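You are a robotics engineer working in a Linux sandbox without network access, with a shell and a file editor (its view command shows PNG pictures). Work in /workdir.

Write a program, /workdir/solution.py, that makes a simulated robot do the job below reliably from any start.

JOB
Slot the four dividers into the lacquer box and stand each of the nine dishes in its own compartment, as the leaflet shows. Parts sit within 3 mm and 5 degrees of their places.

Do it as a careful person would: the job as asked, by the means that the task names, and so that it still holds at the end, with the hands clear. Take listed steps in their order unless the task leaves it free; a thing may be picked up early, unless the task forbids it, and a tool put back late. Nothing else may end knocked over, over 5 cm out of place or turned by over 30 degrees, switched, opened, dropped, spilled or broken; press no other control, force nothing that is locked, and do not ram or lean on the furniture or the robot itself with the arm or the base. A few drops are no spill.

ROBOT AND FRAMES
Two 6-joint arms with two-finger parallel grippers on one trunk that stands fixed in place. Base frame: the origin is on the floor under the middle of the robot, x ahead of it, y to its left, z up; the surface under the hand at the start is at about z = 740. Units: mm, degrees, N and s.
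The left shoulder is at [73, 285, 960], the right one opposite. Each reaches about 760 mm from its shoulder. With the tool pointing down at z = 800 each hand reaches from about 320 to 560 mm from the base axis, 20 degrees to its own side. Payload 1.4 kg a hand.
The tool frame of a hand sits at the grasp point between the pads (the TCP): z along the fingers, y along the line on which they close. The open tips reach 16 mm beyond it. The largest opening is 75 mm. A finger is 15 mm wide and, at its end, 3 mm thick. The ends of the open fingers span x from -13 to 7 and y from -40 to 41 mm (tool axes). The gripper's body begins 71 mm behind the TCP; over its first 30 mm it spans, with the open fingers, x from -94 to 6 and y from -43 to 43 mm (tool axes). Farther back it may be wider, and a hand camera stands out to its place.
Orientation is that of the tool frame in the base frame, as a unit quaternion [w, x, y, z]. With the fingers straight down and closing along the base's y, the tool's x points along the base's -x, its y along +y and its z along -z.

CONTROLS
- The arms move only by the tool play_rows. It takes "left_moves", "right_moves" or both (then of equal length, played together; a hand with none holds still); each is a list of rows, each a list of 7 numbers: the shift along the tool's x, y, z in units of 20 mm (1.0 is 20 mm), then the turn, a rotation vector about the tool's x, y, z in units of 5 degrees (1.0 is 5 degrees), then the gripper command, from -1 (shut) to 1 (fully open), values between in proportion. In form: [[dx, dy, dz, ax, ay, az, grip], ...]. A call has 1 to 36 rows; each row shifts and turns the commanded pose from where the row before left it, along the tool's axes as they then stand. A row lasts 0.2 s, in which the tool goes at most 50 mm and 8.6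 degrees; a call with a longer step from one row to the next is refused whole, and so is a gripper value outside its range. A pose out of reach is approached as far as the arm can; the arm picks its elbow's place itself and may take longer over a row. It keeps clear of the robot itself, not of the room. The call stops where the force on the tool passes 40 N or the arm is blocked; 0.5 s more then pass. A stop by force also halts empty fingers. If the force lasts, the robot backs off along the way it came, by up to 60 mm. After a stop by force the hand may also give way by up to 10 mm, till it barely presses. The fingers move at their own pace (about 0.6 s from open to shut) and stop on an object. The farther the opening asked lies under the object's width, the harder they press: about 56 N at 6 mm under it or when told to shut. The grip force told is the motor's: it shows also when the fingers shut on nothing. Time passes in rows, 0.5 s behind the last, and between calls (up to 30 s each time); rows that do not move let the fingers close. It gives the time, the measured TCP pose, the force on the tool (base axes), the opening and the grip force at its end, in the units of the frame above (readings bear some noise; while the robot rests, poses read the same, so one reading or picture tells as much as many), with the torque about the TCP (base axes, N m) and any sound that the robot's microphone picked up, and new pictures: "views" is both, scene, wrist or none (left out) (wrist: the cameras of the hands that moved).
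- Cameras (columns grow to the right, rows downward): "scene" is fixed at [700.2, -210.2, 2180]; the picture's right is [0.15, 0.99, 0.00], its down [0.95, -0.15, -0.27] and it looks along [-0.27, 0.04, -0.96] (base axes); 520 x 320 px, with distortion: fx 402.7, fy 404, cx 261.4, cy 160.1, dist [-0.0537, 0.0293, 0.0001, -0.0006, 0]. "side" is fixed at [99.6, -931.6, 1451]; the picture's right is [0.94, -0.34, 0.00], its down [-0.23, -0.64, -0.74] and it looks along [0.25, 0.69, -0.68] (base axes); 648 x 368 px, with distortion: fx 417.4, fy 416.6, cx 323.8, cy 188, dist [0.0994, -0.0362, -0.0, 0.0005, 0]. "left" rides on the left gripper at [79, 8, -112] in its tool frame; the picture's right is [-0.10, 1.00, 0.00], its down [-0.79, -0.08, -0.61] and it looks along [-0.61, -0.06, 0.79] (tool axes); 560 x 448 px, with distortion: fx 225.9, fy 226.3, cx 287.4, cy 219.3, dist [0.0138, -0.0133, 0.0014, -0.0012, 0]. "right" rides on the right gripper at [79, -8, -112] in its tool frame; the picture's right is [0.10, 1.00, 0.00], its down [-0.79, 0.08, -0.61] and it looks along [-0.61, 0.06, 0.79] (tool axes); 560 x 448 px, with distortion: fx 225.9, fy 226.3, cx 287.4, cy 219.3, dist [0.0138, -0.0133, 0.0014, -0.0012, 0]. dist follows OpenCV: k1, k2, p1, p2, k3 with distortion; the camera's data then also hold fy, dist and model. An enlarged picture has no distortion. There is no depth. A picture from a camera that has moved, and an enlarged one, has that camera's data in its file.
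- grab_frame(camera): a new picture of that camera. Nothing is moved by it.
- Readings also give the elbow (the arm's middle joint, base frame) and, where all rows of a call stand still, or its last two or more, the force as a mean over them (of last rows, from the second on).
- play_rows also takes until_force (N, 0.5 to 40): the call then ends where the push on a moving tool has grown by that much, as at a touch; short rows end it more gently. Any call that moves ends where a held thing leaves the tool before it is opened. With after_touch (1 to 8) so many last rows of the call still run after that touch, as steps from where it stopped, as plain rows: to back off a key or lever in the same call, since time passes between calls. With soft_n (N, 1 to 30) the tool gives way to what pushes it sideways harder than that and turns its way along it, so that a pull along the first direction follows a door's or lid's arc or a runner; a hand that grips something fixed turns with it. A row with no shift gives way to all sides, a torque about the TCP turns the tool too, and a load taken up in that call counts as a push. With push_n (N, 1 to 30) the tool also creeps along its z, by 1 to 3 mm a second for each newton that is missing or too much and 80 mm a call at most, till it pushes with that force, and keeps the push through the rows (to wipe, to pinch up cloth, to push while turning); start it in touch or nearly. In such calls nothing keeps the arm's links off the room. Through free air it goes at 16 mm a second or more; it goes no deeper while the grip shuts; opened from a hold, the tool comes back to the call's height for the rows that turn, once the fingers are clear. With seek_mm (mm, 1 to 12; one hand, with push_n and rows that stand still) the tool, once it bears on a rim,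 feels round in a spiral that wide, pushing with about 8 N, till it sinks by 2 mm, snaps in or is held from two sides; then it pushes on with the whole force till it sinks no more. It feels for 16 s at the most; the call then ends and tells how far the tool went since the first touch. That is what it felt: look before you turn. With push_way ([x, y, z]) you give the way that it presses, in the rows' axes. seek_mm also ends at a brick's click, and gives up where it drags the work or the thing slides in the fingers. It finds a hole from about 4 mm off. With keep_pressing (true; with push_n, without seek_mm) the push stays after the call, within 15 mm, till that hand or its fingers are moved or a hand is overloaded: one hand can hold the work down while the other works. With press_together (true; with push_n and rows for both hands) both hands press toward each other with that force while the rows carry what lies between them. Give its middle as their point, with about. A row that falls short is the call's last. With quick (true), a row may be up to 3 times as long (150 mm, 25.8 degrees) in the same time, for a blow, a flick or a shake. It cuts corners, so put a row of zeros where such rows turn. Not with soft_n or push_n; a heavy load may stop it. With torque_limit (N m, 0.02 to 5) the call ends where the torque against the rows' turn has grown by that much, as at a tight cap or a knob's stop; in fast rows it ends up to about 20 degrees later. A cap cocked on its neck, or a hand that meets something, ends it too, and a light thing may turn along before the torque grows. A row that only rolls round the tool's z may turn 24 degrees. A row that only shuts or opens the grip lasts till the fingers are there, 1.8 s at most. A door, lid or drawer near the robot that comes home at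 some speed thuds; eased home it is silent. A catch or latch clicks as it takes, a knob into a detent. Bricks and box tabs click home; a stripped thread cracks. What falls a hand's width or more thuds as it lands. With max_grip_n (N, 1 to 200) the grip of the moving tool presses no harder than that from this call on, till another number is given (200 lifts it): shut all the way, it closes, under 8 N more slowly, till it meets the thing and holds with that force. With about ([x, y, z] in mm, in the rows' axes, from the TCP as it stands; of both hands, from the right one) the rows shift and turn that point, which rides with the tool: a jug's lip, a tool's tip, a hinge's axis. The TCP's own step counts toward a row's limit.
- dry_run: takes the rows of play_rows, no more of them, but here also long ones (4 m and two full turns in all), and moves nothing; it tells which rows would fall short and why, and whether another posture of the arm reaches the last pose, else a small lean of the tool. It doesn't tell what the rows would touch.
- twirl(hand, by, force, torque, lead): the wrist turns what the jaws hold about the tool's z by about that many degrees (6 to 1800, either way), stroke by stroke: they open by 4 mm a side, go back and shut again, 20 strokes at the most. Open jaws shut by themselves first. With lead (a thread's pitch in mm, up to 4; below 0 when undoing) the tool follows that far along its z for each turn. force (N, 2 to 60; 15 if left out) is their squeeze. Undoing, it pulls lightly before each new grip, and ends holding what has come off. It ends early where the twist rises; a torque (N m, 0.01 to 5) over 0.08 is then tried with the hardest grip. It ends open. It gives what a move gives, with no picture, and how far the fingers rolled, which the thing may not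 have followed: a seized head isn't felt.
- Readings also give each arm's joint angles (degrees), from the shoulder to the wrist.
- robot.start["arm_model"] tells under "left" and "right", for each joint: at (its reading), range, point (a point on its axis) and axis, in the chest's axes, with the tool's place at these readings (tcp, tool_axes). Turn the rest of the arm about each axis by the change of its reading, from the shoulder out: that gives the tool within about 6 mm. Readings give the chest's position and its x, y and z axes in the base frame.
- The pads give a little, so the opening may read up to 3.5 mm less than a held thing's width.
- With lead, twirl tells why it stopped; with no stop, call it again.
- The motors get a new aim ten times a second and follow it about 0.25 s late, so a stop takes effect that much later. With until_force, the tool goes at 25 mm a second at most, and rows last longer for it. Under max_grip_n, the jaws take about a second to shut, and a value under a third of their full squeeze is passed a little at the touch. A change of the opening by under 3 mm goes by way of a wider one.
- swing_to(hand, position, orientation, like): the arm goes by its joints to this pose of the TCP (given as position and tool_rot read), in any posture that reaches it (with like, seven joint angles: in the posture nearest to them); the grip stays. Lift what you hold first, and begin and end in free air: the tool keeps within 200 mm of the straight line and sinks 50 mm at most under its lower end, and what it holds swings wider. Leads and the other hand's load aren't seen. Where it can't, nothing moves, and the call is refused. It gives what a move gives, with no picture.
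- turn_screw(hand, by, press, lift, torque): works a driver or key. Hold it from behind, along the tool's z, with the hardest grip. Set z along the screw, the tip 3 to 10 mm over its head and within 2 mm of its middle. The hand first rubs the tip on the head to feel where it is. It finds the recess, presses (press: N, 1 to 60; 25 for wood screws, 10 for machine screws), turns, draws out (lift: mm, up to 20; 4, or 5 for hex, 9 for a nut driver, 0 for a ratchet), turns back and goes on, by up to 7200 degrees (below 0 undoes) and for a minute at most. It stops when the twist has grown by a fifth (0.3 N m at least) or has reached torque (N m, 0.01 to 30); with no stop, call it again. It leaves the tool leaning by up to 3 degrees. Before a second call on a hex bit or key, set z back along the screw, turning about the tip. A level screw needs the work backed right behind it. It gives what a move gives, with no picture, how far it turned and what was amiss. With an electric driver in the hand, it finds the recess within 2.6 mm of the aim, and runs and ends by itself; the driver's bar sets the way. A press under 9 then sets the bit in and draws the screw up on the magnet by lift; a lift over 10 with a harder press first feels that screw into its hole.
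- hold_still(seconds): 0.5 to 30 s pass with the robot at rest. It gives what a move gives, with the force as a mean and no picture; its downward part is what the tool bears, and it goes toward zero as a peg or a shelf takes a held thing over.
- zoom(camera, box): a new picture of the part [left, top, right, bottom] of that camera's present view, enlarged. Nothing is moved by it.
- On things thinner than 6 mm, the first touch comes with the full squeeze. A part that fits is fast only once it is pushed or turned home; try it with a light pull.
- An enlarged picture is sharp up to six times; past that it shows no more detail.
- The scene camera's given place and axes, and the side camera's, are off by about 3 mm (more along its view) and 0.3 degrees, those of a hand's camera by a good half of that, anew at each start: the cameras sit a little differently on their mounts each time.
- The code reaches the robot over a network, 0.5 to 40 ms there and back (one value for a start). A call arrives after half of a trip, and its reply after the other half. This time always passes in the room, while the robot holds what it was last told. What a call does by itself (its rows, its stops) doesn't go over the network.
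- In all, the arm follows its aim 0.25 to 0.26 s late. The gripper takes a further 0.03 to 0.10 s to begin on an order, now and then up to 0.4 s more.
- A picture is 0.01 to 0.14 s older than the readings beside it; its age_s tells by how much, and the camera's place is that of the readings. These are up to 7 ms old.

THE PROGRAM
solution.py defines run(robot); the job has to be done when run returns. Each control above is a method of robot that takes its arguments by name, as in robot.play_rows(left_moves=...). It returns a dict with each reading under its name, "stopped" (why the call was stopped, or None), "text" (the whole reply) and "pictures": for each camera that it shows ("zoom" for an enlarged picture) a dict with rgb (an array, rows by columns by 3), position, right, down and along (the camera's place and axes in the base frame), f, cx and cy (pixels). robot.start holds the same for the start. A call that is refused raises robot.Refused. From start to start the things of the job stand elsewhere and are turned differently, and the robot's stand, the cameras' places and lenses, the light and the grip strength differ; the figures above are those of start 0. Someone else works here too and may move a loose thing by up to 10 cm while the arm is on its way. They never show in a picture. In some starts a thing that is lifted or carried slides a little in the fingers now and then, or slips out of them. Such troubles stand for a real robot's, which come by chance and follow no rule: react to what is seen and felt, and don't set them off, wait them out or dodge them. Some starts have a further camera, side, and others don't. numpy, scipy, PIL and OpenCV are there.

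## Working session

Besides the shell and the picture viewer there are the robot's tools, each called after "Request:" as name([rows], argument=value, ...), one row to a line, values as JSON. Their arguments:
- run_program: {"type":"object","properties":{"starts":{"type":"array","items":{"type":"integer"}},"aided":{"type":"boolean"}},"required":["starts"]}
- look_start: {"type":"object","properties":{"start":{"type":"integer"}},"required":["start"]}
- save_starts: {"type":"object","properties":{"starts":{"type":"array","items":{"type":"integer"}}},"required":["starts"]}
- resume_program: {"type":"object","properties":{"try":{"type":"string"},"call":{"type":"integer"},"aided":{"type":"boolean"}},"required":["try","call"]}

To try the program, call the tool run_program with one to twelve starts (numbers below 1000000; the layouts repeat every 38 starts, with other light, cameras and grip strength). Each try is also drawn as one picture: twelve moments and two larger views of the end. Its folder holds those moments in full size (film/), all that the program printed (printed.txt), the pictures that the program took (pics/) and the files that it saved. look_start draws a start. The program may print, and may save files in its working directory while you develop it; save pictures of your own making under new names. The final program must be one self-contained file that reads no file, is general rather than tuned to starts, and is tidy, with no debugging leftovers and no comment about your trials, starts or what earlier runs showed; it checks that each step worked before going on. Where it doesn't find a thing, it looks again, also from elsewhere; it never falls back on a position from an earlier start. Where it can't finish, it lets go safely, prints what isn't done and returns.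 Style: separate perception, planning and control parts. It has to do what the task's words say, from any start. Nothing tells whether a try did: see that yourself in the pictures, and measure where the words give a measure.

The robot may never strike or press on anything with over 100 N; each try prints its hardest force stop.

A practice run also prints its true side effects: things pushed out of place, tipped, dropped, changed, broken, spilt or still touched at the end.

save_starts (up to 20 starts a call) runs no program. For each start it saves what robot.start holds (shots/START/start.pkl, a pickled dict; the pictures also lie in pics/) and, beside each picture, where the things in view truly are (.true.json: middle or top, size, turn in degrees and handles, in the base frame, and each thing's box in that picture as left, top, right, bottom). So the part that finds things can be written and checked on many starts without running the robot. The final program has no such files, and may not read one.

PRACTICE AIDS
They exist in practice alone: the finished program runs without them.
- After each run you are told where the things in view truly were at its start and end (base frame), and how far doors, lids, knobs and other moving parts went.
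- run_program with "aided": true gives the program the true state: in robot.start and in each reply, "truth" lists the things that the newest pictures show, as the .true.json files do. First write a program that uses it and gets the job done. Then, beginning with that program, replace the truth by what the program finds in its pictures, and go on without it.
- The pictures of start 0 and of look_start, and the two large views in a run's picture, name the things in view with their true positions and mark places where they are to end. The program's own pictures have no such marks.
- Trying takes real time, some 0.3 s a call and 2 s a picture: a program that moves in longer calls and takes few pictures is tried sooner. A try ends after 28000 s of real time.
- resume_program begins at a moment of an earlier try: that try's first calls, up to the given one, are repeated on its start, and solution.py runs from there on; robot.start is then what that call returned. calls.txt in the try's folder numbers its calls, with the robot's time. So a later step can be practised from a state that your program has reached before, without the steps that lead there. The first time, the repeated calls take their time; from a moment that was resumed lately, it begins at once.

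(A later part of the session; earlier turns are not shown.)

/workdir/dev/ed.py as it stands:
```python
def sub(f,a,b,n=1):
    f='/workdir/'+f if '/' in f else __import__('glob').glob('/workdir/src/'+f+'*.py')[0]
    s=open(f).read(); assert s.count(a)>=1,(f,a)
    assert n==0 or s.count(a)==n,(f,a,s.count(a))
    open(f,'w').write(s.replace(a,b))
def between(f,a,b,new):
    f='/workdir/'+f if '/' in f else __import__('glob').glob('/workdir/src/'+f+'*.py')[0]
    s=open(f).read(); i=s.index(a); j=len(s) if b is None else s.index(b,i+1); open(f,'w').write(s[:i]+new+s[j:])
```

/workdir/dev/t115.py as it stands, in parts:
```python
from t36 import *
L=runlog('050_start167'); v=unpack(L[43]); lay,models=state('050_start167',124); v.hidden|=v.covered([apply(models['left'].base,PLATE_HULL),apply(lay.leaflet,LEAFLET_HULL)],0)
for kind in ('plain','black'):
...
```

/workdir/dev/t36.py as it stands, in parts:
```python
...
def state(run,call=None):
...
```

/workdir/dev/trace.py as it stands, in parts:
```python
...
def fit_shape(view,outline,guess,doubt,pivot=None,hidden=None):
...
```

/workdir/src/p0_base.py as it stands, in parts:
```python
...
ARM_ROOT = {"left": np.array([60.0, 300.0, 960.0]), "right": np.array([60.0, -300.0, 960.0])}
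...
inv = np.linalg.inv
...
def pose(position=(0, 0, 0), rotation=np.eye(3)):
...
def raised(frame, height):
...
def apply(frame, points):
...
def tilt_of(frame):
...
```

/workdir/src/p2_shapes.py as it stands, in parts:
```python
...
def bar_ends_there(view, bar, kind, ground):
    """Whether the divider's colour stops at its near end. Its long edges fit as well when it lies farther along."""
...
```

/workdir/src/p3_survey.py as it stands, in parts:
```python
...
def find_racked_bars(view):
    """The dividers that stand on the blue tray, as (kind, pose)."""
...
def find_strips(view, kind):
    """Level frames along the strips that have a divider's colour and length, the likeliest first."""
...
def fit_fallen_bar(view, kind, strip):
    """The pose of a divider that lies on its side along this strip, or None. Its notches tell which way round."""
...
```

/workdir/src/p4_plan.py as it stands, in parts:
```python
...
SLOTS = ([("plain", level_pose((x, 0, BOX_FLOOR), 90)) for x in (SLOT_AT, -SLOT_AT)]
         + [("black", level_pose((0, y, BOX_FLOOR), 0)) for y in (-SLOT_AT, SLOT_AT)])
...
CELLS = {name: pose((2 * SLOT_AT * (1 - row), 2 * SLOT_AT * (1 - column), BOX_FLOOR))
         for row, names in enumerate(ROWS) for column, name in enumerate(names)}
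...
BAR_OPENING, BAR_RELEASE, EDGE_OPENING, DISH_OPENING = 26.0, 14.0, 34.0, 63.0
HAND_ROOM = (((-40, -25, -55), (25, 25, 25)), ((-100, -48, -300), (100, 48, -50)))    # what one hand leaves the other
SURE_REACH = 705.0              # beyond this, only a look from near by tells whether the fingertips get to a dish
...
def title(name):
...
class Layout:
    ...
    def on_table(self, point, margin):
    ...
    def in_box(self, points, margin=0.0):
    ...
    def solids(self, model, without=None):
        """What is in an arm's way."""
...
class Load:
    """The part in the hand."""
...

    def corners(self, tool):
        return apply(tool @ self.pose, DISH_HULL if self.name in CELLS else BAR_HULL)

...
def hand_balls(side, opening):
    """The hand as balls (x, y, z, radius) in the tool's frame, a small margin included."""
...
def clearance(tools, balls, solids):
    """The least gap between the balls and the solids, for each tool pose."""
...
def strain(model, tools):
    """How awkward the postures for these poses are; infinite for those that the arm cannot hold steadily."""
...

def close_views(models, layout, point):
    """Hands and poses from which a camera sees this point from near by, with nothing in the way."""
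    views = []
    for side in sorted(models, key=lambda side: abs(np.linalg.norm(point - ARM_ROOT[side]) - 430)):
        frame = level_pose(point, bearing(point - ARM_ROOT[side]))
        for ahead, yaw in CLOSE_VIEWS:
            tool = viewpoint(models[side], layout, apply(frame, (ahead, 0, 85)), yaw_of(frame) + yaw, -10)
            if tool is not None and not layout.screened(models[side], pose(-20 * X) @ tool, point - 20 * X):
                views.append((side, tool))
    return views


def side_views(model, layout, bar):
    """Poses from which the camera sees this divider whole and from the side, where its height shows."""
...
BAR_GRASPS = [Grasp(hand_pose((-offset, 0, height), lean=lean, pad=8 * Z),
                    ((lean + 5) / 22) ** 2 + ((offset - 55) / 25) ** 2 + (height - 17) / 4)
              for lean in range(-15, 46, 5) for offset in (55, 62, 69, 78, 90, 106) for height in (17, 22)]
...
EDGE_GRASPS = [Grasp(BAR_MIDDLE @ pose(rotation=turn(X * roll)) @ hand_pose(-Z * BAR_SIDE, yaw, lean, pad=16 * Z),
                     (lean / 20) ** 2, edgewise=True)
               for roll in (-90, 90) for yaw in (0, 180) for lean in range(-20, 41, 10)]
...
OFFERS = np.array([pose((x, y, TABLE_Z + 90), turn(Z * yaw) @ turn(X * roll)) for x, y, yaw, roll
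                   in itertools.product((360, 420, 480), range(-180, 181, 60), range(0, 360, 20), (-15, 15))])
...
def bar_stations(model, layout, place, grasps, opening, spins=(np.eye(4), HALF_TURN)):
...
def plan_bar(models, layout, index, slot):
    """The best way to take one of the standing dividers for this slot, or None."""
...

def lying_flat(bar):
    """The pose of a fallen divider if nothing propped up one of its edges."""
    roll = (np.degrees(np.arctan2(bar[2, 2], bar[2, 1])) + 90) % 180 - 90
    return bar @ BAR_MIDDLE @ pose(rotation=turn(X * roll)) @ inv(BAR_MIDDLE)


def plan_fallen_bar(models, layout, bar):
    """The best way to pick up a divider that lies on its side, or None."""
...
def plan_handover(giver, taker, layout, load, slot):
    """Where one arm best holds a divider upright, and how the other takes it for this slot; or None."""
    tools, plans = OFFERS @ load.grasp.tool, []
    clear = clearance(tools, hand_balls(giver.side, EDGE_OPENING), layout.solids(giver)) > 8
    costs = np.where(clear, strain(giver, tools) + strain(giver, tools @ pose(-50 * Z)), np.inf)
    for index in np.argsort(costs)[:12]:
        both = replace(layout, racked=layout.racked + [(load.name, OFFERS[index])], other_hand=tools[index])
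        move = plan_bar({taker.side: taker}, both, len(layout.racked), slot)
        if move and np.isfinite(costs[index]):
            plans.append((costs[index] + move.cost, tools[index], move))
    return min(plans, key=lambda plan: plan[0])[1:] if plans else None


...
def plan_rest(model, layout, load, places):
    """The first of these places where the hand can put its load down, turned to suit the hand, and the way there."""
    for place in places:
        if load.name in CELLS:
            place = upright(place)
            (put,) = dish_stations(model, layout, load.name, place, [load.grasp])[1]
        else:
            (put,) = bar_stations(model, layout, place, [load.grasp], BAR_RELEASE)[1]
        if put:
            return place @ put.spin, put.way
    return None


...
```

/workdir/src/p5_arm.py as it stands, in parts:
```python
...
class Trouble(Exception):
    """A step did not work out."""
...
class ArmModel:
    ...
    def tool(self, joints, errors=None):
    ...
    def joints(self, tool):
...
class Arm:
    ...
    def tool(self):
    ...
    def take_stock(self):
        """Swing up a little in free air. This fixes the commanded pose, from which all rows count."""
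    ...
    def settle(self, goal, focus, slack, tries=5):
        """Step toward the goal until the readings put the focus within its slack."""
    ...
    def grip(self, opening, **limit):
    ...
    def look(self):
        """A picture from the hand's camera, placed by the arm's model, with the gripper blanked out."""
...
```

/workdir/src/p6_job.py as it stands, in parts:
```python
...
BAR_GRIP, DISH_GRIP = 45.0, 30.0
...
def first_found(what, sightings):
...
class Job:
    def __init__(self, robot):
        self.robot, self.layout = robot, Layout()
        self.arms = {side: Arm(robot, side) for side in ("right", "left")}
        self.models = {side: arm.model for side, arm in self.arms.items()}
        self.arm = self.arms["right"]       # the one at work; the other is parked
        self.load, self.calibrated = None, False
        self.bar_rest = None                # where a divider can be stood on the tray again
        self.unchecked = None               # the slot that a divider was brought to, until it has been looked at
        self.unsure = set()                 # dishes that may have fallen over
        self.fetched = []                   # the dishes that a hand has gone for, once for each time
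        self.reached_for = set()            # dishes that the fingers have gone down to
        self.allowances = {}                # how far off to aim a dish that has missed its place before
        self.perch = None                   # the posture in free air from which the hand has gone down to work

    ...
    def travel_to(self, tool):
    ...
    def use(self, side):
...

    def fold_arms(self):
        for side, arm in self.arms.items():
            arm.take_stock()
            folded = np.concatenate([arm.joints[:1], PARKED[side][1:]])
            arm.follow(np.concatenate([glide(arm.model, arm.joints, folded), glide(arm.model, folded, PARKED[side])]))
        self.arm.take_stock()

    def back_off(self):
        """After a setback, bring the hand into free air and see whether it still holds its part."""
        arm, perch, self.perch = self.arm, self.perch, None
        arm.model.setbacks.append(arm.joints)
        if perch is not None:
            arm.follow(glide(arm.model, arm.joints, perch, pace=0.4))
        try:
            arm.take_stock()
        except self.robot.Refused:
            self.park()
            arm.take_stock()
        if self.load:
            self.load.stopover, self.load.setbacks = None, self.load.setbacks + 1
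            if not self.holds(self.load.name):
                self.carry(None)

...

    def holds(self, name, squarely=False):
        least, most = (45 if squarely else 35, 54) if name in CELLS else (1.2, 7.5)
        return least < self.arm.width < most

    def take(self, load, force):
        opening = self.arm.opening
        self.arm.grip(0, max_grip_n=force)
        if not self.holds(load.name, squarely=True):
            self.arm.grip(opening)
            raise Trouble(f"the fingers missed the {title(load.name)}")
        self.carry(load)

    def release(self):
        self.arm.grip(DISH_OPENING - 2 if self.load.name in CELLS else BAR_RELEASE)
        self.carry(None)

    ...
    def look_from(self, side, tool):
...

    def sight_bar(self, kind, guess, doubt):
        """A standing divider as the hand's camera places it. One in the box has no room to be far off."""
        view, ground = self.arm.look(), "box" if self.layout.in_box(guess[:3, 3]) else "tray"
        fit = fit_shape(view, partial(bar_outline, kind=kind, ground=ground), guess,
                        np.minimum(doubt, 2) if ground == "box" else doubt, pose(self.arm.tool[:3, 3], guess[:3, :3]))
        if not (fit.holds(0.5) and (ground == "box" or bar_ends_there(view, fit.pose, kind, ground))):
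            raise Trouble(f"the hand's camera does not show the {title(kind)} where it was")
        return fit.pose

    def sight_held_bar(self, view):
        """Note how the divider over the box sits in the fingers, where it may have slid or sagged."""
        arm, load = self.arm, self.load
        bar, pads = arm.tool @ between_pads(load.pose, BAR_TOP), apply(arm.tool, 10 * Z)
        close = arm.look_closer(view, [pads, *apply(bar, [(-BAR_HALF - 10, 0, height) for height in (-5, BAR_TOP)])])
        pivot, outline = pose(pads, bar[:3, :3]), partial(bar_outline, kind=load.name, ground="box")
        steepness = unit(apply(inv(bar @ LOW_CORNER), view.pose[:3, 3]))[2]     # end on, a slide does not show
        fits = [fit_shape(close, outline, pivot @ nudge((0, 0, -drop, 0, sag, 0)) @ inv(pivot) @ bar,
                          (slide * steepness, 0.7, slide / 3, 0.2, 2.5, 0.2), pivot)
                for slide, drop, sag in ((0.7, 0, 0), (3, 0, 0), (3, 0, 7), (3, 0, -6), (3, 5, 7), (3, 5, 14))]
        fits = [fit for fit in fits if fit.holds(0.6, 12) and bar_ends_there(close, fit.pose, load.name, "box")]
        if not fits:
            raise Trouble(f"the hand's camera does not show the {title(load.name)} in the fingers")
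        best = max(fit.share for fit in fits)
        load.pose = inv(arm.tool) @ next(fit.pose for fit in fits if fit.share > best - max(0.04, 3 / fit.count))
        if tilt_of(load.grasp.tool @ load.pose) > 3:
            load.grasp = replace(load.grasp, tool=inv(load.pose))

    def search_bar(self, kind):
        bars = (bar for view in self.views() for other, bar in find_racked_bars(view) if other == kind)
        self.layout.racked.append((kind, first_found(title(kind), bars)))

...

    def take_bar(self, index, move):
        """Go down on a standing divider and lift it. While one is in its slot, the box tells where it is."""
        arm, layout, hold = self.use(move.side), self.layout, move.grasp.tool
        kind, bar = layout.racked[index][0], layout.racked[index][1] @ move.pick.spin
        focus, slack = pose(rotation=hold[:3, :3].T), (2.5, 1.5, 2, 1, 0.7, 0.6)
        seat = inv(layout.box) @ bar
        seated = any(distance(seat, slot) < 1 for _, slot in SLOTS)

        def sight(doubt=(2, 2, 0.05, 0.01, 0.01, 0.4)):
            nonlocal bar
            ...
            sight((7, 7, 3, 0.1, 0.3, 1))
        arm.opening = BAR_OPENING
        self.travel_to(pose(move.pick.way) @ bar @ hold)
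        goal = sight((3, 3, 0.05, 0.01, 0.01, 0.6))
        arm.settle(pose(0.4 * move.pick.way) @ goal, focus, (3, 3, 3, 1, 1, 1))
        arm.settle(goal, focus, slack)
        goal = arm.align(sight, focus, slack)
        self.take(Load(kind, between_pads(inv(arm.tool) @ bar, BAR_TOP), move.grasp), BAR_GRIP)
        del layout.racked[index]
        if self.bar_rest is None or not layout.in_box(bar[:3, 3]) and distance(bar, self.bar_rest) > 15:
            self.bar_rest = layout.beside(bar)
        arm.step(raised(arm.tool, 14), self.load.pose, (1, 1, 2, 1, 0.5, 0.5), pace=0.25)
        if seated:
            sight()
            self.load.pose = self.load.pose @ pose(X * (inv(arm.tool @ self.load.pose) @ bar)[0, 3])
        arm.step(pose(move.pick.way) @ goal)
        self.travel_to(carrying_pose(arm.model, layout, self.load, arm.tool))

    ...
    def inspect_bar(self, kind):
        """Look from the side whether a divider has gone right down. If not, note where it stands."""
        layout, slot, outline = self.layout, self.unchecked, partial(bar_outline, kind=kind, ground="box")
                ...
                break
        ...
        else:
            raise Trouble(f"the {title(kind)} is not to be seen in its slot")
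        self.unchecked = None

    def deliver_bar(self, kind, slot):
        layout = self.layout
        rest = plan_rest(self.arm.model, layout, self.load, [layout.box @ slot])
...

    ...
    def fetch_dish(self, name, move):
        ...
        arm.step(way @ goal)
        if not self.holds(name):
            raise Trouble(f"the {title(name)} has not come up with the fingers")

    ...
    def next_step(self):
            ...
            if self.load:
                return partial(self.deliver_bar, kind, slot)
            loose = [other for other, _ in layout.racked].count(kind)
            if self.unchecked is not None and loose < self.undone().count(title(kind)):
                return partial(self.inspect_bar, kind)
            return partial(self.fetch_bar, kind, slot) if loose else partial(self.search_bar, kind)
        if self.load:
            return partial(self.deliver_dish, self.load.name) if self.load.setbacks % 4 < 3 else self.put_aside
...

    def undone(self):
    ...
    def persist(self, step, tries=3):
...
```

```bash
cd /workdir/dev; cat > t116.py <<'EOF'
from t36 import *
lay,models=state('050_start167',124); A,B=models['left'],models['right']; lay.racked=[]
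lab=lambda c:[(round(np.degrees(np.arcsin(g.tool[0,2]))),-round(apply(g.tool,8*Z)[0]),round(float(x),1)) for g,x in list(zip(BAR_GRASPS,c))[::2] if np.isfinite(x)]
print(lab(bar_stations(B,lay,lay.box@SLOTS[2][1],BAR_GRASPS,14)[0]))
for gi in (2,9,16,23):
  g=EDGE_GRASPS[gi]; tools=OFFERS@g.tool; costs=strain(A,tools)+strain(A,tools@pose(-50*Z)); cl=clearance(tools,hand_balls('left',34),lay.solids(A)); print(gi,np.isfinite(costs).sum())
  for i in np.argsort(costs)[:2]:
    both=replace(lay,racked=[('black',OFFERS[i])],other_hand=tools[i]); c1=bar_stations(B,both,OFFERS[i],BAR_GRASPS,26)[0]
    print(OFFERS[i][:3,3],A.joints(tools[i]).round(),costs[i].round(1),cl[i].round(),lab(c1))
EOF
python3 t116.py
```

```text
[(-15, 69, 1.3), (-15, 78, 1.7), (-15, 90, 0.5), (-15, 106, 1.9), (-10, 69, 1.1), (-10, 78, 0.8), (-10, 90, 0.4), (-5, 69, 1.0), (-5, 78, 0.4), (0, 62, 1.8), (0, 69, 0.8), (5, 62, 1.5)]
2 82
[ 420. -180.  830.] [-51.  50. 114. -62.   1.  90.] 0.0 38.0 [(-10, 78, 4.8), (-10, 90, 3.9), (-10, 106, 0.9), (-5, 62, 2.3), (-5, 69, 1.5), (-5, 78, 0.8), (-5, 90, 0.8), (-5, 106, 0.7), (0, 62, 1.6), (0, 69, 0.7), (0, 78, 0.8), (0, 90, 0.8), (0, 106, 0.8), (5, 62, 1.1), (5, 69, 0.8), (5, 78, 0.9), (5, 90, 0.9), (5, 106, 0.8), (10, 55, 1.6), (10, 62, 0.8), (10, 69, 0.8), (10, 78, 1.0), (10, 90, 1.0), (10, 106, 0.9), (15, 55, 1.1), (15, 62, 0.7), (15, 69, 0.9), (15, 78, 1.1), (15, 90, 1.1), (15, 106, 1.1), (20, 55, 0.9), (20, 62, 0.9), (20, 69, 1.0), (20, 78, 1.2), (20, 90, 1.2), (20, 106, 1.2), (25, 55, 1.0), (25, 62, 1.0), (25, 69, 1.2), (25, 78, 1.4), (25, 90, 1.4), (25, 106, 1.3), (30, 55, 1.2), (30, 62, 1.2), (30, 69, 1.4), (30, 78, 1.6), (30, 90, 1.6), (30, 106, 1.5), (35, 55, 1.4), (35, 62, 1.4), (35, 69, 1.6), (35, 78, 1.8), (35, 90, 1.9), (35, 106, 1.7), (40, 55, 1.6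), (40, 62, 1.7), (40, 69, 1.8), (40, 78, 2.1), (40, 90, 2.1), (40, 106, 2.0), (45, 55, 1.9), (45, 62, 2.0), (45, 69, 2.1), (45, 78, 2.4), (45, 90, 2.5), (45, 106, 2.5)]
[ 480. -180.  830.] [-45.  55. 102. -55.  -5.  89.] 0.0 38.0 [(0, 69, 4.0), (0, 78, 4.0), (0, 90, 1.0), (0, 106, 0.9), (5, 62, 1.3), (5, 69, 0.8), (5, 78, 0.9), (5, 90, 0.9), (5, 106, 0.8), (10, 55, 1.6), (10, 62, 0.8), (10, 69, 0.8), (10, 78, 1.0), (10, 90, 1.0), (10, 106, 0.9), (15, 55, 1.1), (15, 62, 0.7), (15, 69, 0.9), (15, 78, 1.1), (15, 90, 1.1), (15, 106, 1.1), (20, 55, 0.9), (20, 62, 0.9), (20, 69, 1.0), (20, 78, 1.2), (20, 90, 1.2), (20, 106, 1.2), (25, 55, 1.0), (25, 62, 1.1), (25, 69, 1.2), (25, 78, 1.4), (25, 90, 1.4), (25, 106, 1.3), (30, 55, 1.2), (30, 62, 1.2), (30, 69, 1.4), (30, 78, 1.6), (30, 90, 1.6), (30, 106, 1.5), (35, 55, 1.4), (35, 62, 1.4), (35, 69, 1.6), (35, 78, 1.8), (35, 90, 1.9), (35, 106, 1.7), (40, 55, 1.6), (40, 62, 1.7), (40, 69, 1.8), (40, 78, 2.1), (40, 90, 2.1), (40, 106, 1.9), (45, 55, 1.9), (45, 62, 1.9), (45, 69, 2.1), (45, 78, 2.3), (45, 90, 2.4), (45, 106, 2.3)]
9 88
[ 480. -120.  830.] [-51.  49. 116. -64.   1. -90.] 0.0 38.0 [(0, 78, 4.5), (0, 90, 1.1), (0, 106, 0.9), (5, 78, 1.0), (5, 90, 0.9), (5, 106, 0.9), (10, 62, 2.3), (10, 69, 1.6), (10, 78, 1.0), (10, 90, 1.0), (10, 106, 0.9), (15, 62, 1.9), (15, 69, 1.1), (15, 78, 1.1), (15, 90, 1.1), (15, 106, 1.0), (20, 62, 1.7), (20, 69, 0.9), (20, 78, 1.2), (20, 90, 1.2), (20, 106, 1.1), (25, 62, 1.5), (25, 69, 1.0), (25, 78, 1.3), (25, 90, 1.3), (25, 106, 1.2), (30, 62, 1.4), (30, 69, 1.2), (30, 78, 1.4), (30, 90, 1.4), (30, 106, 1.3), (35, 55, 3.0), (35, 62, 1.3), (35, 69, 1.3), (35, 78, 1.6), (35, 90, 1.6), (35, 106, 1.4), (40, 55, 2.4), (40, 62, 1.3), (40, 69, 1.5), (40, 78, 1.7), (40, 90, 1.8), (40, 106, 1.6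), (45, 55, 2.0), (45, 62, 1.5), (45, 69, 1.6), (45, 78, 1.9), (45, 90, 1.9), (45, 106, 1.8)]
[ 480. -180.  830.] [-56.  55. 101. -55.   5. -89.] 0.1 38.0 [(0, 78, 4.5), (0, 90, 1.0), (0, 106, 0.9), (5, 78, 1.0), (5, 90, 0.9), (5, 106, 0.8), (10, 62, 2.3), (10, 69, 1.6), (10, 78, 1.0), (10, 90, 1.0), (10, 106, 0.9), (15, 62, 2.0), (15, 69, 1.1), (15, 78, 1.1), (15, 90, 1.1), (15, 106, 1.1), (20, 62, 1.7), (20, 69, 1.0), (20, 78, 1.2), (20, 90, 1.2), (20, 106, 1.2), (25, 62, 1.6), (25, 69, 1.2), (25, 78, 1.4), (25, 90, 1.4), (25, 106, 1.3), (30, 62, 1.5), (30, 69, 1.4), (30, 78, 1.6), (30, 90, 1.6), (30, 106, 1.5), (35, 55, 3.2), (35, 62, 1.6), (35, 69, 1.6), (35, 78, 1.8), (35, 90, 1.9), (35, 106, 1.7), (40, 55, 2.7), (40, 62, 1.7), (40, 69, 1.8), (40, 78, 2.1), (40, 90, 2.1), (40, 106, 1.9), (45, 55, 2.4), (45, 62, 1.9), (45, 69, 2.1), (45, 78, 2.3), (45, 90, 2.4), (45, 106, 2.3)]
16 88
[ 480. -120.  830.] [-51.  49. 116. -64.   1. -90.] 0.0 38.0 [(0, 78, 4.5), (0, 90, 1.1), (0, 106, 0.9), (5, 78, 1.0), (5, 90, 0.9), (5, 106, 0.9), (10, 62, 2.3), (10, 69, 1.6), (10, 78, 1.0), (10, 90, 1.0), (10, 106, 0.9), (15, 62, 1.9), (15, 69, 1.1), (15, 78, 1.1), (15, 90, 1.1), (15, 106, 1.0), (20, 62, 1.7), (20, 69, 0.9), (20, 78, 1.2), (20, 90, 1.2), (20, 106, 1.1), (25, 62, 1.5), (25, 69, 1.0), (25, 78, 1.3), (25, 90, 1.3), (25, 106, 1.2), (30, 62, 1.4), (30, 69, 1.2), (30, 78, 1.4), (30, 90, 1.4), (30, 106, 1.3), (35, 55, 3.0), (35, 62, 1.3), (35, 69, 1.3), (35, 78, 1.6), (35, 90, 1.6), (35, 106, 1.4), (40, 55, 2.4), (40, 62, 1.3), (40, 69, 1.5), (40, 78, 1.7), (40, 90, 1.8), (40, 106, 1.6), (45, 55, 2.0), (45, 62, 1.5), (45, 69, 1.6), (45, 78, 1.9), (45, 90, 1.9), (45, 106, 1.8)]
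[ 480. -180.  830.] [-56.  55. 101. -55.   5. -89.] 0.1 38.0 [(0, 78, 4.5), (0, 90, 1.0), (0, 106, 0.9), (5, 78, 1.0), (5, 90, 0.9), (5, 106, 0.8), (10, 62, 2.3), (10, 69, 1.6), (10, 78, 1.0), (10, 90, 1.0), (10, 106, 0.9), (15, 62, 2.0), (15, 69, 1.1), (15, 78, 1.1), (15, 90, 1.1), (15, 106, 1.1), (20, 62, 1.7), (20, 69, 1.0), (20, 78, 1.2), (20, 90, 1.2), (20, 106, 1.2), (25, 62, 1.6), (25, 69, 1.2), (25, 78, 1.4), (25, 90, 1.4), (25, 106, 1.3), (30, 62, 1.5), (30, 69, 1.4), (30, 78, 1.6), (30, 90, 1.6), (30, 106, 1.5), (35, 55, 3.2), (35, 62, 1.6), (35, 69, 1.6), (35, 78, 1.8), (35, 90, 1.9), (35, 106, 1.7), (40, 55, 2.7), (40, 62, 1.7), (40, 69, 1.8), (40, 78, 2.1), (40, 90, 2.1), (40, 106, 1.9), (45, 55, 2.4), (45, 62, 1.9), (45, 69, 2.1), (45, 78, 2.3), (45, 90, 2.4), (45, 106, 2.3)]
23 82
[ 420. -180.  830.] [-51.  50. 114. -62.   1.  90.] 0.0 38.0 [(-10, 78, 4.8), (-10, 90, 3.9), (-10, 106, 0.9), (-5, 62, 2.3), (-5, 69, 1.5), (-5, 78, 0.8), (-5, 90, 0.8), (-5, 106, 0.7), (0, 62, 1.6), (0, 69, 0.7), (0, 78, 0.8), (0, 90, 0.8), (0, 106, 0.8), (5, 62, 1.1), (5, 69, 0.8), (5, 78, 0.9), (5, 90, 0.9), (5, 106, 0.8), (10, 55, 1.6), (10, 62, 0.8), (10, 69, 0.8), (10, 78, 1.0), (10, 90, 1.0), (10, 106, 0.9), (15, 55, 1.1), (15, 62, 0.7), (15, 69, 0.9), (15, 78, 1.1), (15, 90, 1.1), (15, 106, 1.1), (20, 55, 0.9), (20, 62, 0.9), (20, 69, 1.0), (20, 78, 1.2), (20, 90, 1.2), (20, 106, 1.2), (25, 55, 1.0), (25, 62, 1.0), (25, 69, 1.2), (25, 78, 1.4), (25, 90, 1.4), (25, 106, 1.3), (30, 55, 1.2), (30, 62, 1.2), (30, 69, 1.4), (30, 78, 1.6), (30, 90, 1.6), (30, 106, 1.5), (35, 55, 1.4), (35, 62, 1.4), (35, 69, 1.6), (35, 78, 1.8), (35, 90, 1.9), (35, 106, 1.7), (40, 55, 1.6), (40, 62, 1.7), (40, 69, 1.8), (40, 78, 2.1), (40, 90, 2.1), (40, 106, 2.0), (45, 55, 1.9), (45, 62, 2.0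), (45, 69, 2.1), (45, 78, 2.4), (45, 90, 2.5), (45, 106, 2.5)]
[ 480. -180.  830.] [-45.  55. 102. -55.  -5.  89.] 0.0 38.0 [(0, 69, 4.0), (0, 78, 4.0), (0, 90, 1.0), (0, 106, 0.9), (5, 62, 1.3), (5, 69, 0.8), (5, 78, 0.9), (5, 90, 0.9), (5, 106, 0.8), (10, 55, 1.6), (10, 62, 0.8), (10, 69, 0.8), (10, 78, 1.0), (10, 90, 1.0), (10, 106, 0.9), (15, 55, 1.1), (15, 62, 0.7), (15, 69, 0.9), (15, 78, 1.1), (15, 90, 1.1), (15, 106, 1.1), (20, 55, 0.9), (20, 62, 0.9), (20, 69, 1.0), (20, 78, 1.2), (20, 90, 1.2), (20, 106, 1.2), (25, 55, 1.0), (25, 62, 1.1), (25, 69, 1.2), (25, 78, 1.4), (25, 90, 1.4), (25, 106, 1.3), (30, 55, 1.2), (30, 62, 1.2), (30, 69, 1.4), (30, 78, 1.6), (30, 90, 1.6), (30, 106, 1.5), (35, 55, 1.4), (35, 62, 1.4), (35, 69, 1.6), (35, 78, 1.8), (35, 90, 1.9), (35, 106, 1.7), (40, 55, 1.6), (40, 62, 1.7), (40, 69, 1.8), (40, 78, 2.1), (40, 90, 2.1), (40, 106, 1.9), (45, 55, 1.9), (45, 62, 1.9), (45, 69, 2.1), (45, 78, 2.3), (45, 90, 2.4), (45, 106, 2.3)]
```

```bash
cd /workdir/dev; cat > e9.py <<'EOF'
from ed import *
sub('p4','np.argsort(costs)[:12]:','np.argsort(costs)[:40]:')
sub('p4','(((-40, -25, -55), (25, 25, 25)),','(((-35, -22, -55), (20, 22, 20)),')
sub('p4','''    def corners(self, tool):
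''','''    def fills(self, width, squarely=False):
        """Whether fingers that are so far apart can have this part between them."""
        if self.name in CELLS:
            return (45 if squarely else 35) < width < 54
        return 18 < width < 26 if self.grasp.edgewise else 1.2 < width < 7.5

    @property
    def free_width(self):
        return DISH_OPENING - 2 if self.name in CELLS else EDGE_OPENING if self.grasp.edgewise else BAR_RELEASE

    def corners(self, tool):
''')
sub('p4','bar_stations(model, layout, place, [load.grasp], BAR_RELEASE)','bar_stations(model, layout, place, [load.grasp], load.free_width)')
sub('p6','''            if not self.holds(self.load.name):
''','''            if not self.load.fills(arm.width):
''')
between('p6','    def holds(self','    def take(','')
sub('p6','if not self.holds(load.name, squarely=True):','if not load.fills(self.arm.width, squarely=True):')
sub('p6','self.arm.grip(DISH_OPENING - 2 if self.load.name in CELLS else BAR_RELEASE)','self.arm.grip(self.load.free_width)')
sub('p6','if not self.holds(name):','if not self.load.fills(arm.width):')
sub('p6','''        self.unchecked = None               # the slot''','''        self.bar_astray = False             # whether one may have fallen over
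        self.unchecked = None               # the slot''')
sub('p6','''    def fold_arms(self):''','''    def change_hands(self, load):
        """Go on with the other arm and its load, while this one stays where it is."""
        self.layout.other_hand = self.arm.tool
        (self.arm,) = (arm for arm in self.arms.values() if arm is not self.arm)
        self.load, self.perch = load, None

    def fold_arms(self):''')
between('p6','    def sight_bar(','    def sight_held_bar','''    def sight_bar(self, kind, guess, doubt):
        """A loose divider as the hand's camera places it. One that stands in the box has no room to be far off."""
        view, pivot = self.arm.look(), pose(self.arm.tool[:3, 3], guess[:3, :3])
        if tilt_of(guess) > 45 or self.layout.other_hand is not None:
            ground, doubt, pivot = None, np.maximum(doubt, (0, 0, 1, 6, 1, 1.5)), guess @ BAR_MIDDLE
        elif self.layout.in_box(guess[:3, 3]):
            ground, doubt = "box", np.minimum(doubt, 2)
        else:
            ground = "tray"
        fit = fit_shape(view, partial(bar_outline, kind=kind, ground=ground), guess, doubt, pivot)
        if not (fit.holds(0.5) and (ground != "tray" or bar_ends_there(view, fit.pose, kind, ground))):
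            raise Trouble(f"the hand's camera does not show the {title(kind)} where it was")
        return fit.pose

''')
between('p6','    def search_bar(','    def take_bar(','''    def examine_strips(self, kind, view):
        """Look closely where this view may show a fallen divider. Give its pose, or else that of a standing one."""
        layout = self.layout
        strips = [strip for strip in find_strips(view, kind) if layout.on_table(strip[:3, 3], 0)
                  and not any(in_line(strip, layout.box @ slot) for _, slot in layout.filled)]
        for strip in strips[:4]:
            views = [(side, tool) for side in nearest_arms(strip[:3, 3])
                     for tool in side_views(self.models[side], layout, strip)]
            for side, tool in views[:2]:
                bar = fit_fallen_bar(self.look_from(side, tool), kind, strip)
                if bar is not None:
                    return bar
        return next((bar for other, bar in find_racked_bars(view) if other == kind), None)

    def search_bar(self, kind, slot):
        layout, self.bar_astray = self.layout, False
        bar = first_found(title(kind), (self.examine_strips(kind, view) for view in self.views()))
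        layout.racked = [(other, frame) for other, frame in layout.racked if other != kind or not in_line(frame, bar)]
        if tilt_of(bar) > 45:
            self.fetch_fallen_bar(kind, bar)
        else:
            layout.racked.append((kind, bar))
            self.fetch_bar(kind, slot)

    def fetch_fallen_bar(self, kind, bar):
        """Take a divider by its edges, with the fingertips lightly on what it lies on."""
        move, self.bar_astray = plan_fallen_bar(self.models, self.layout, lying_flat(bar)), True
        if move is None:
            raise Trouble(f"the fallen {title(kind)} is not within reach")
        arm, hold, focus = self.use(move.side), move.grasp.tool, pose(16 * Z)
        arm.opening = EDGE_OPENING
        self.travel_to(pose(move.pick.way) @ lying_flat(bar) @ hold)
        bar = lying_flat(self.sight_bar(kind, bar, (3, 3, 2, 6, 1, 1)))
        arm.settle(raised(bar @ hold, 14), focus, (3, 1, 3, 2, 2, 1))
        arm.step(raised(bar @ hold, -6), focus, pace=0.25)
        self.take(Load(kind, inv(hold), move.grasp), BAR_GRIP)
        self.bar_rest = bar if self.bar_rest is None else self.bar_rest
        arm.step(pose(move.pick.way) @ bar @ hold)

    def hand_over(self, slot):
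        """Hold a divider that was taken by its edges upright, and let the other hand take it by its faces."""
        giver, load, layout = self.arm, self.load, self.layout
        (taker,) = (arm for arm in self.arms.values() if arm is not giver)
        plan = plan_handover(giver.model, taker.model, layout, load, slot)
        if plan is None:
            raise Trouble(f"the {taker.side} hand cannot take the {title(load.name)} over")
        self.travel_to(plan[0])
        layout.racked.append((load.name, giver.tool @ load.pose))
        self.change_hands(None)
        try:
            taker.take_stock()
            self.take_bar(-1, plan[1])
        except (Trouble, self.robot.Refused):
            self.persist(self.back_off)
            self.persist(self.park)
            raise
        finally:
            taken = self.load
            self.change_hands(load)
        for step in (self.release, partial(giver.step, giver.tool @ pose(-50 * Z)), self.park):
            self.persist(step)
        self.change_hands(taken)
        layout.other_hand = None

    def fetch_bar(self, kind, slot):
        layout, self.bar_astray = self.layout, True
        choice = [index for index, (other, _) in enumerate(layout.racked) if other == kind]
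        choice = [index for index in choice if layout.in_box(layout.racked[index][1][:3, 3])] or choice
        moves = {index: plan_bar(self.models, layout, index, slot) for index in choice}
        index = min(filter(moves.get, moves), key=lambda index: moves[index].cost, default=None)
        if index is None:
            raise Trouble(f"no {title(kind)} is within reach")
        self.take_bar(index, moves[index])

''')
sub('p6','''        del layout.racked[index]
        if self.bar_rest''','''        del layout.racked[index]
        self.bar_astray = False
        if layout.other_hand is not None:
            return
        if self.bar_rest''')
sub('p6','''"""Go down on a standing divider and lift it. While one is in its slot, the box tells where it is."""''','''"""Go down on a standing divider and lift it, unless the other hand holds it.

        While one is in its slot, the box tells where it is.
        """''')
sub('p6','''        else:
            raise Trouble(f"the {title(kind)} is not to be seen in its slot")
''','''        else:
            self.bar_astray = True
            raise Trouble(f"the {title(kind)} is not to be seen in its slot")
''')
sub('p6','''                return partial(self.deliver_bar, kind, slot)
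            loose = [other for other, _ in layout.racked].count(kind)
            if self.unchecked is not None and loose < self.undone().count(title(kind)):
                return partial(self.inspect_bar, kind)
            return partial(self.fetch_bar, kind, slot) if loose else partial(self.search_bar, kind)
''','''                return partial(self.hand_over if self.load.grasp.edgewise else self.deliver_bar, slot)
            loose = [other for other, _ in layout.racked].count(kind)
            if self.unchecked is not None and loose < self.undone().count(title(kind)) and not self.bar_astray:
                return partial(self.inspect_bar, kind)
            return partial(self.fetch_bar if loose and not self.bar_astray else self.search_bar, kind, slot)
''')
sub('p6','def deliver_bar(self, kind, slot):\n        layout = self.layout','def deliver_bar(self, slot):\n        layout, kind = self.layout, self.load.name')
sub('p4','''    views = []
    for side in sorted(models, key=lambda side: abs(np.linalg.norm(point - ARM_ROOT[side]) - 430)):
''','''    views = []
    for side in nearest_arms(point):
''')
sub('p4','''def close_views(''','''def nearest_arms(point):
    """The sides, first the one whose arm is at the easier distance from this point."""
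    return sorted(ARM_ROOT, key=lambda side: abs(np.linalg.norm(point - ARM_ROOT[side]) - 430))


def close_views(''')
sub('p4','''def lying_flat(''','''def in_line(first, second):
    """Whether two frames lie along the same divider."""
    return abs((inv(first) @ second)[1, 3]) < 15 and abs(first[:3, 0] @ second[:3, 0]) > np.cos(np.radians(4))


def lying_flat(''')
EOF
python3 e9.py; python3 t115.py | tail -22; python3 ../dev/build.py; python3 lint.py | tail -4
```

```text
2.1521918773651123 [476.56   9.46 844.6 ] [ -27.62   41.99  134.27  -70.27  -41.16 -103.34] 2.7288837402292154 [ 29.24  48.96  64.68  62.88  15.2  -12.25] [-62.   0.  17.]
[ -2.  23. 114.  39.  -0.  -3.] [250. 295. 803. 485. 275. 802.]
[ -3.  20. 113.  39.   3.  -2.] [270. 297. 814. 504. 275. 832.]
[ -6.  14. 109.  33.  10.  -3.] [337. 306. 835. 557. 267. 911.]
[-11.  12. 104.  10.  16. -16.] [ 490.  306.  883.  636.  216. 1045.]
[-16.  21.  98. -24.   2. -46.] [ 674.  254.  980.  658.   82. 1140.]
[-21.  26.  93. -30. -23. -78.] [ 738.  133. 1069.  582.  -36. 1124.]
[-25.  19.  88. -10. -37. -95.] [ 697.   45. 1126.  491.  -69. 1135.]
[ -27.   12.   86.    7.  -41. -102.] [ 646.   21. 1162.  426.  -65. 1163.]
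[ -28.   10.   85.   11.  -41. -103.] [ 633.   18. 1169.  411.  -62. 1169.]
[ -28.   12.   89.    5.  -41. -103.] [ 643.   13. 1140.  421.  -68. 1140.]
[ -28.   16.   98.   -8.  -41. -103.] [ 655.    7. 1079.  433.  -74. 1079.]
[ -28.   22.  110.  -25.  -41. -103.] [ 654.    7. 1000.  432.  -73. 1000.]
[ -28.   29.  121.  -44.  -41. -103.] [636.  17. 921. 414. -64. 921.]
[ -28.   37.  130.  -61.  -41. -103.] [609.  31. 860. 387. -50. 860.]
[ -28.   42.  134.  -70.  -41. -103.] [592.  40. 831. 370. -41. 831.]
0 [ 46.  48.  50.  44.  33.  23.  19.  25.  23.   2. -14. -15. -13.  -6.   4.  12.  15.] 12.6
35 [ 47.  50.  50.  50.  50.  50.  49.  50.  43.  15. -11. -15. -11.  -0.   8.  14.  16.] 12.4
70 [ 48.  50.  50.  50.  50.  50.  50.  50.  50.  33.  -2. -11.  -3.   6.  13.  16.  17.] 12.2
0 [45. 43. 42. 43. 38. 28. 17.  9.  4.  8. 16.  2. -6. -5.  2. 10. 15.] 5.5
35 [46. 48. 50. 50. 50. 50. 47. 41. 31. 23. 44. 19.  6.  4.  8. 13. 16.] 5.9
70 [47. 50. 50. 50. 50. 50. 50. 50. 50. 45. 50. 38. 21. 13. 13. 15. 16.] 6.2
unused local sight_held_bar steepness
unused local fetch_bar slot
undefined set() unused {'run'}
attrs used once [] long lines 0
```

```bash
cd /workdir; ls; ls src dev | head -150; wc -l src/*.py
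```

```text
dev
pics
runs
shots
solution.py
src
start0
dev:
a.png
b.png
bars.py
base0.py
build.py
cache
crop.py
drop.py
drop2.py
e.py
e1.py
e2.py
e3.py
e4.py
e5.py
e6.py
e7.py
e8.py
e9.py
ed.py
exp.py
exp1.py
exp2.py
exp3.py
exp4.py
exp_fine.py
far.py
fartest.py
g1.py
g2.py
g3.py
g4.py
k.py
kin0.py
lib.py
lint.py
m0.png
m12.png
m24.png
m36.png
mklooks.py
mont.py
o0.txt
o1.txt
ov.py
ov.sh
poses3.pkl
raketest.py
resume.py
rk.sh
rows.npy
show.py
src_020
src_023
src_024
src_bak_0030
src_bak_0050
src_bak_0220
src_bak_0310
src_bak_2010
src_bak_2200
src_bak_2350
stretch.py
sum.sh
t1.py
t10.py
t100.py
t101.py
t102.py
t103.py
t104.py
t105.py
t106.py
t107.py
t108.py
t109.py
t11.py
t110.py
t111.py
t112.py
t113.py
t114.py
t115.py
t116.py
t12.py
t13.py
t14.py
t15.py
t16.py
t17.py
t18.py
t2.py
t20.py
t21.py
t22.py
t23.py
t24.py
t25.py
t26.py
t3.py
t30.py
t31.py
t32.py
t33.py
t34.py
t35.py
t36.py
t37.py
t38.py
t39.py
t4.py
t40.py
t41.py
t42.py
t43.py
t44.py
t45.py
t46.py
t47.py
t48.py
t49.py
t5.py
t50.py
t51.py
t52.py
t53.py
t54.py
t55.py
t56.py
t57.py
t58.py
t59.py
t6.py
t60.py
t61.py
t62.py
t63.py
t64.py
t7.py
t70.py
t71.py
t72.py
t73.py
t74.py
t75.py
t76.py
t77.py
t8.py
   163 src/p0_base.py
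   162 src/p1_edges.py
   190 src/p2_shapes.py
   328 src/p3_survey.py
   542 src/p4_plan.py
   207 src/p5_arm.py
   675 src/p6_job.py
  2267 total
```

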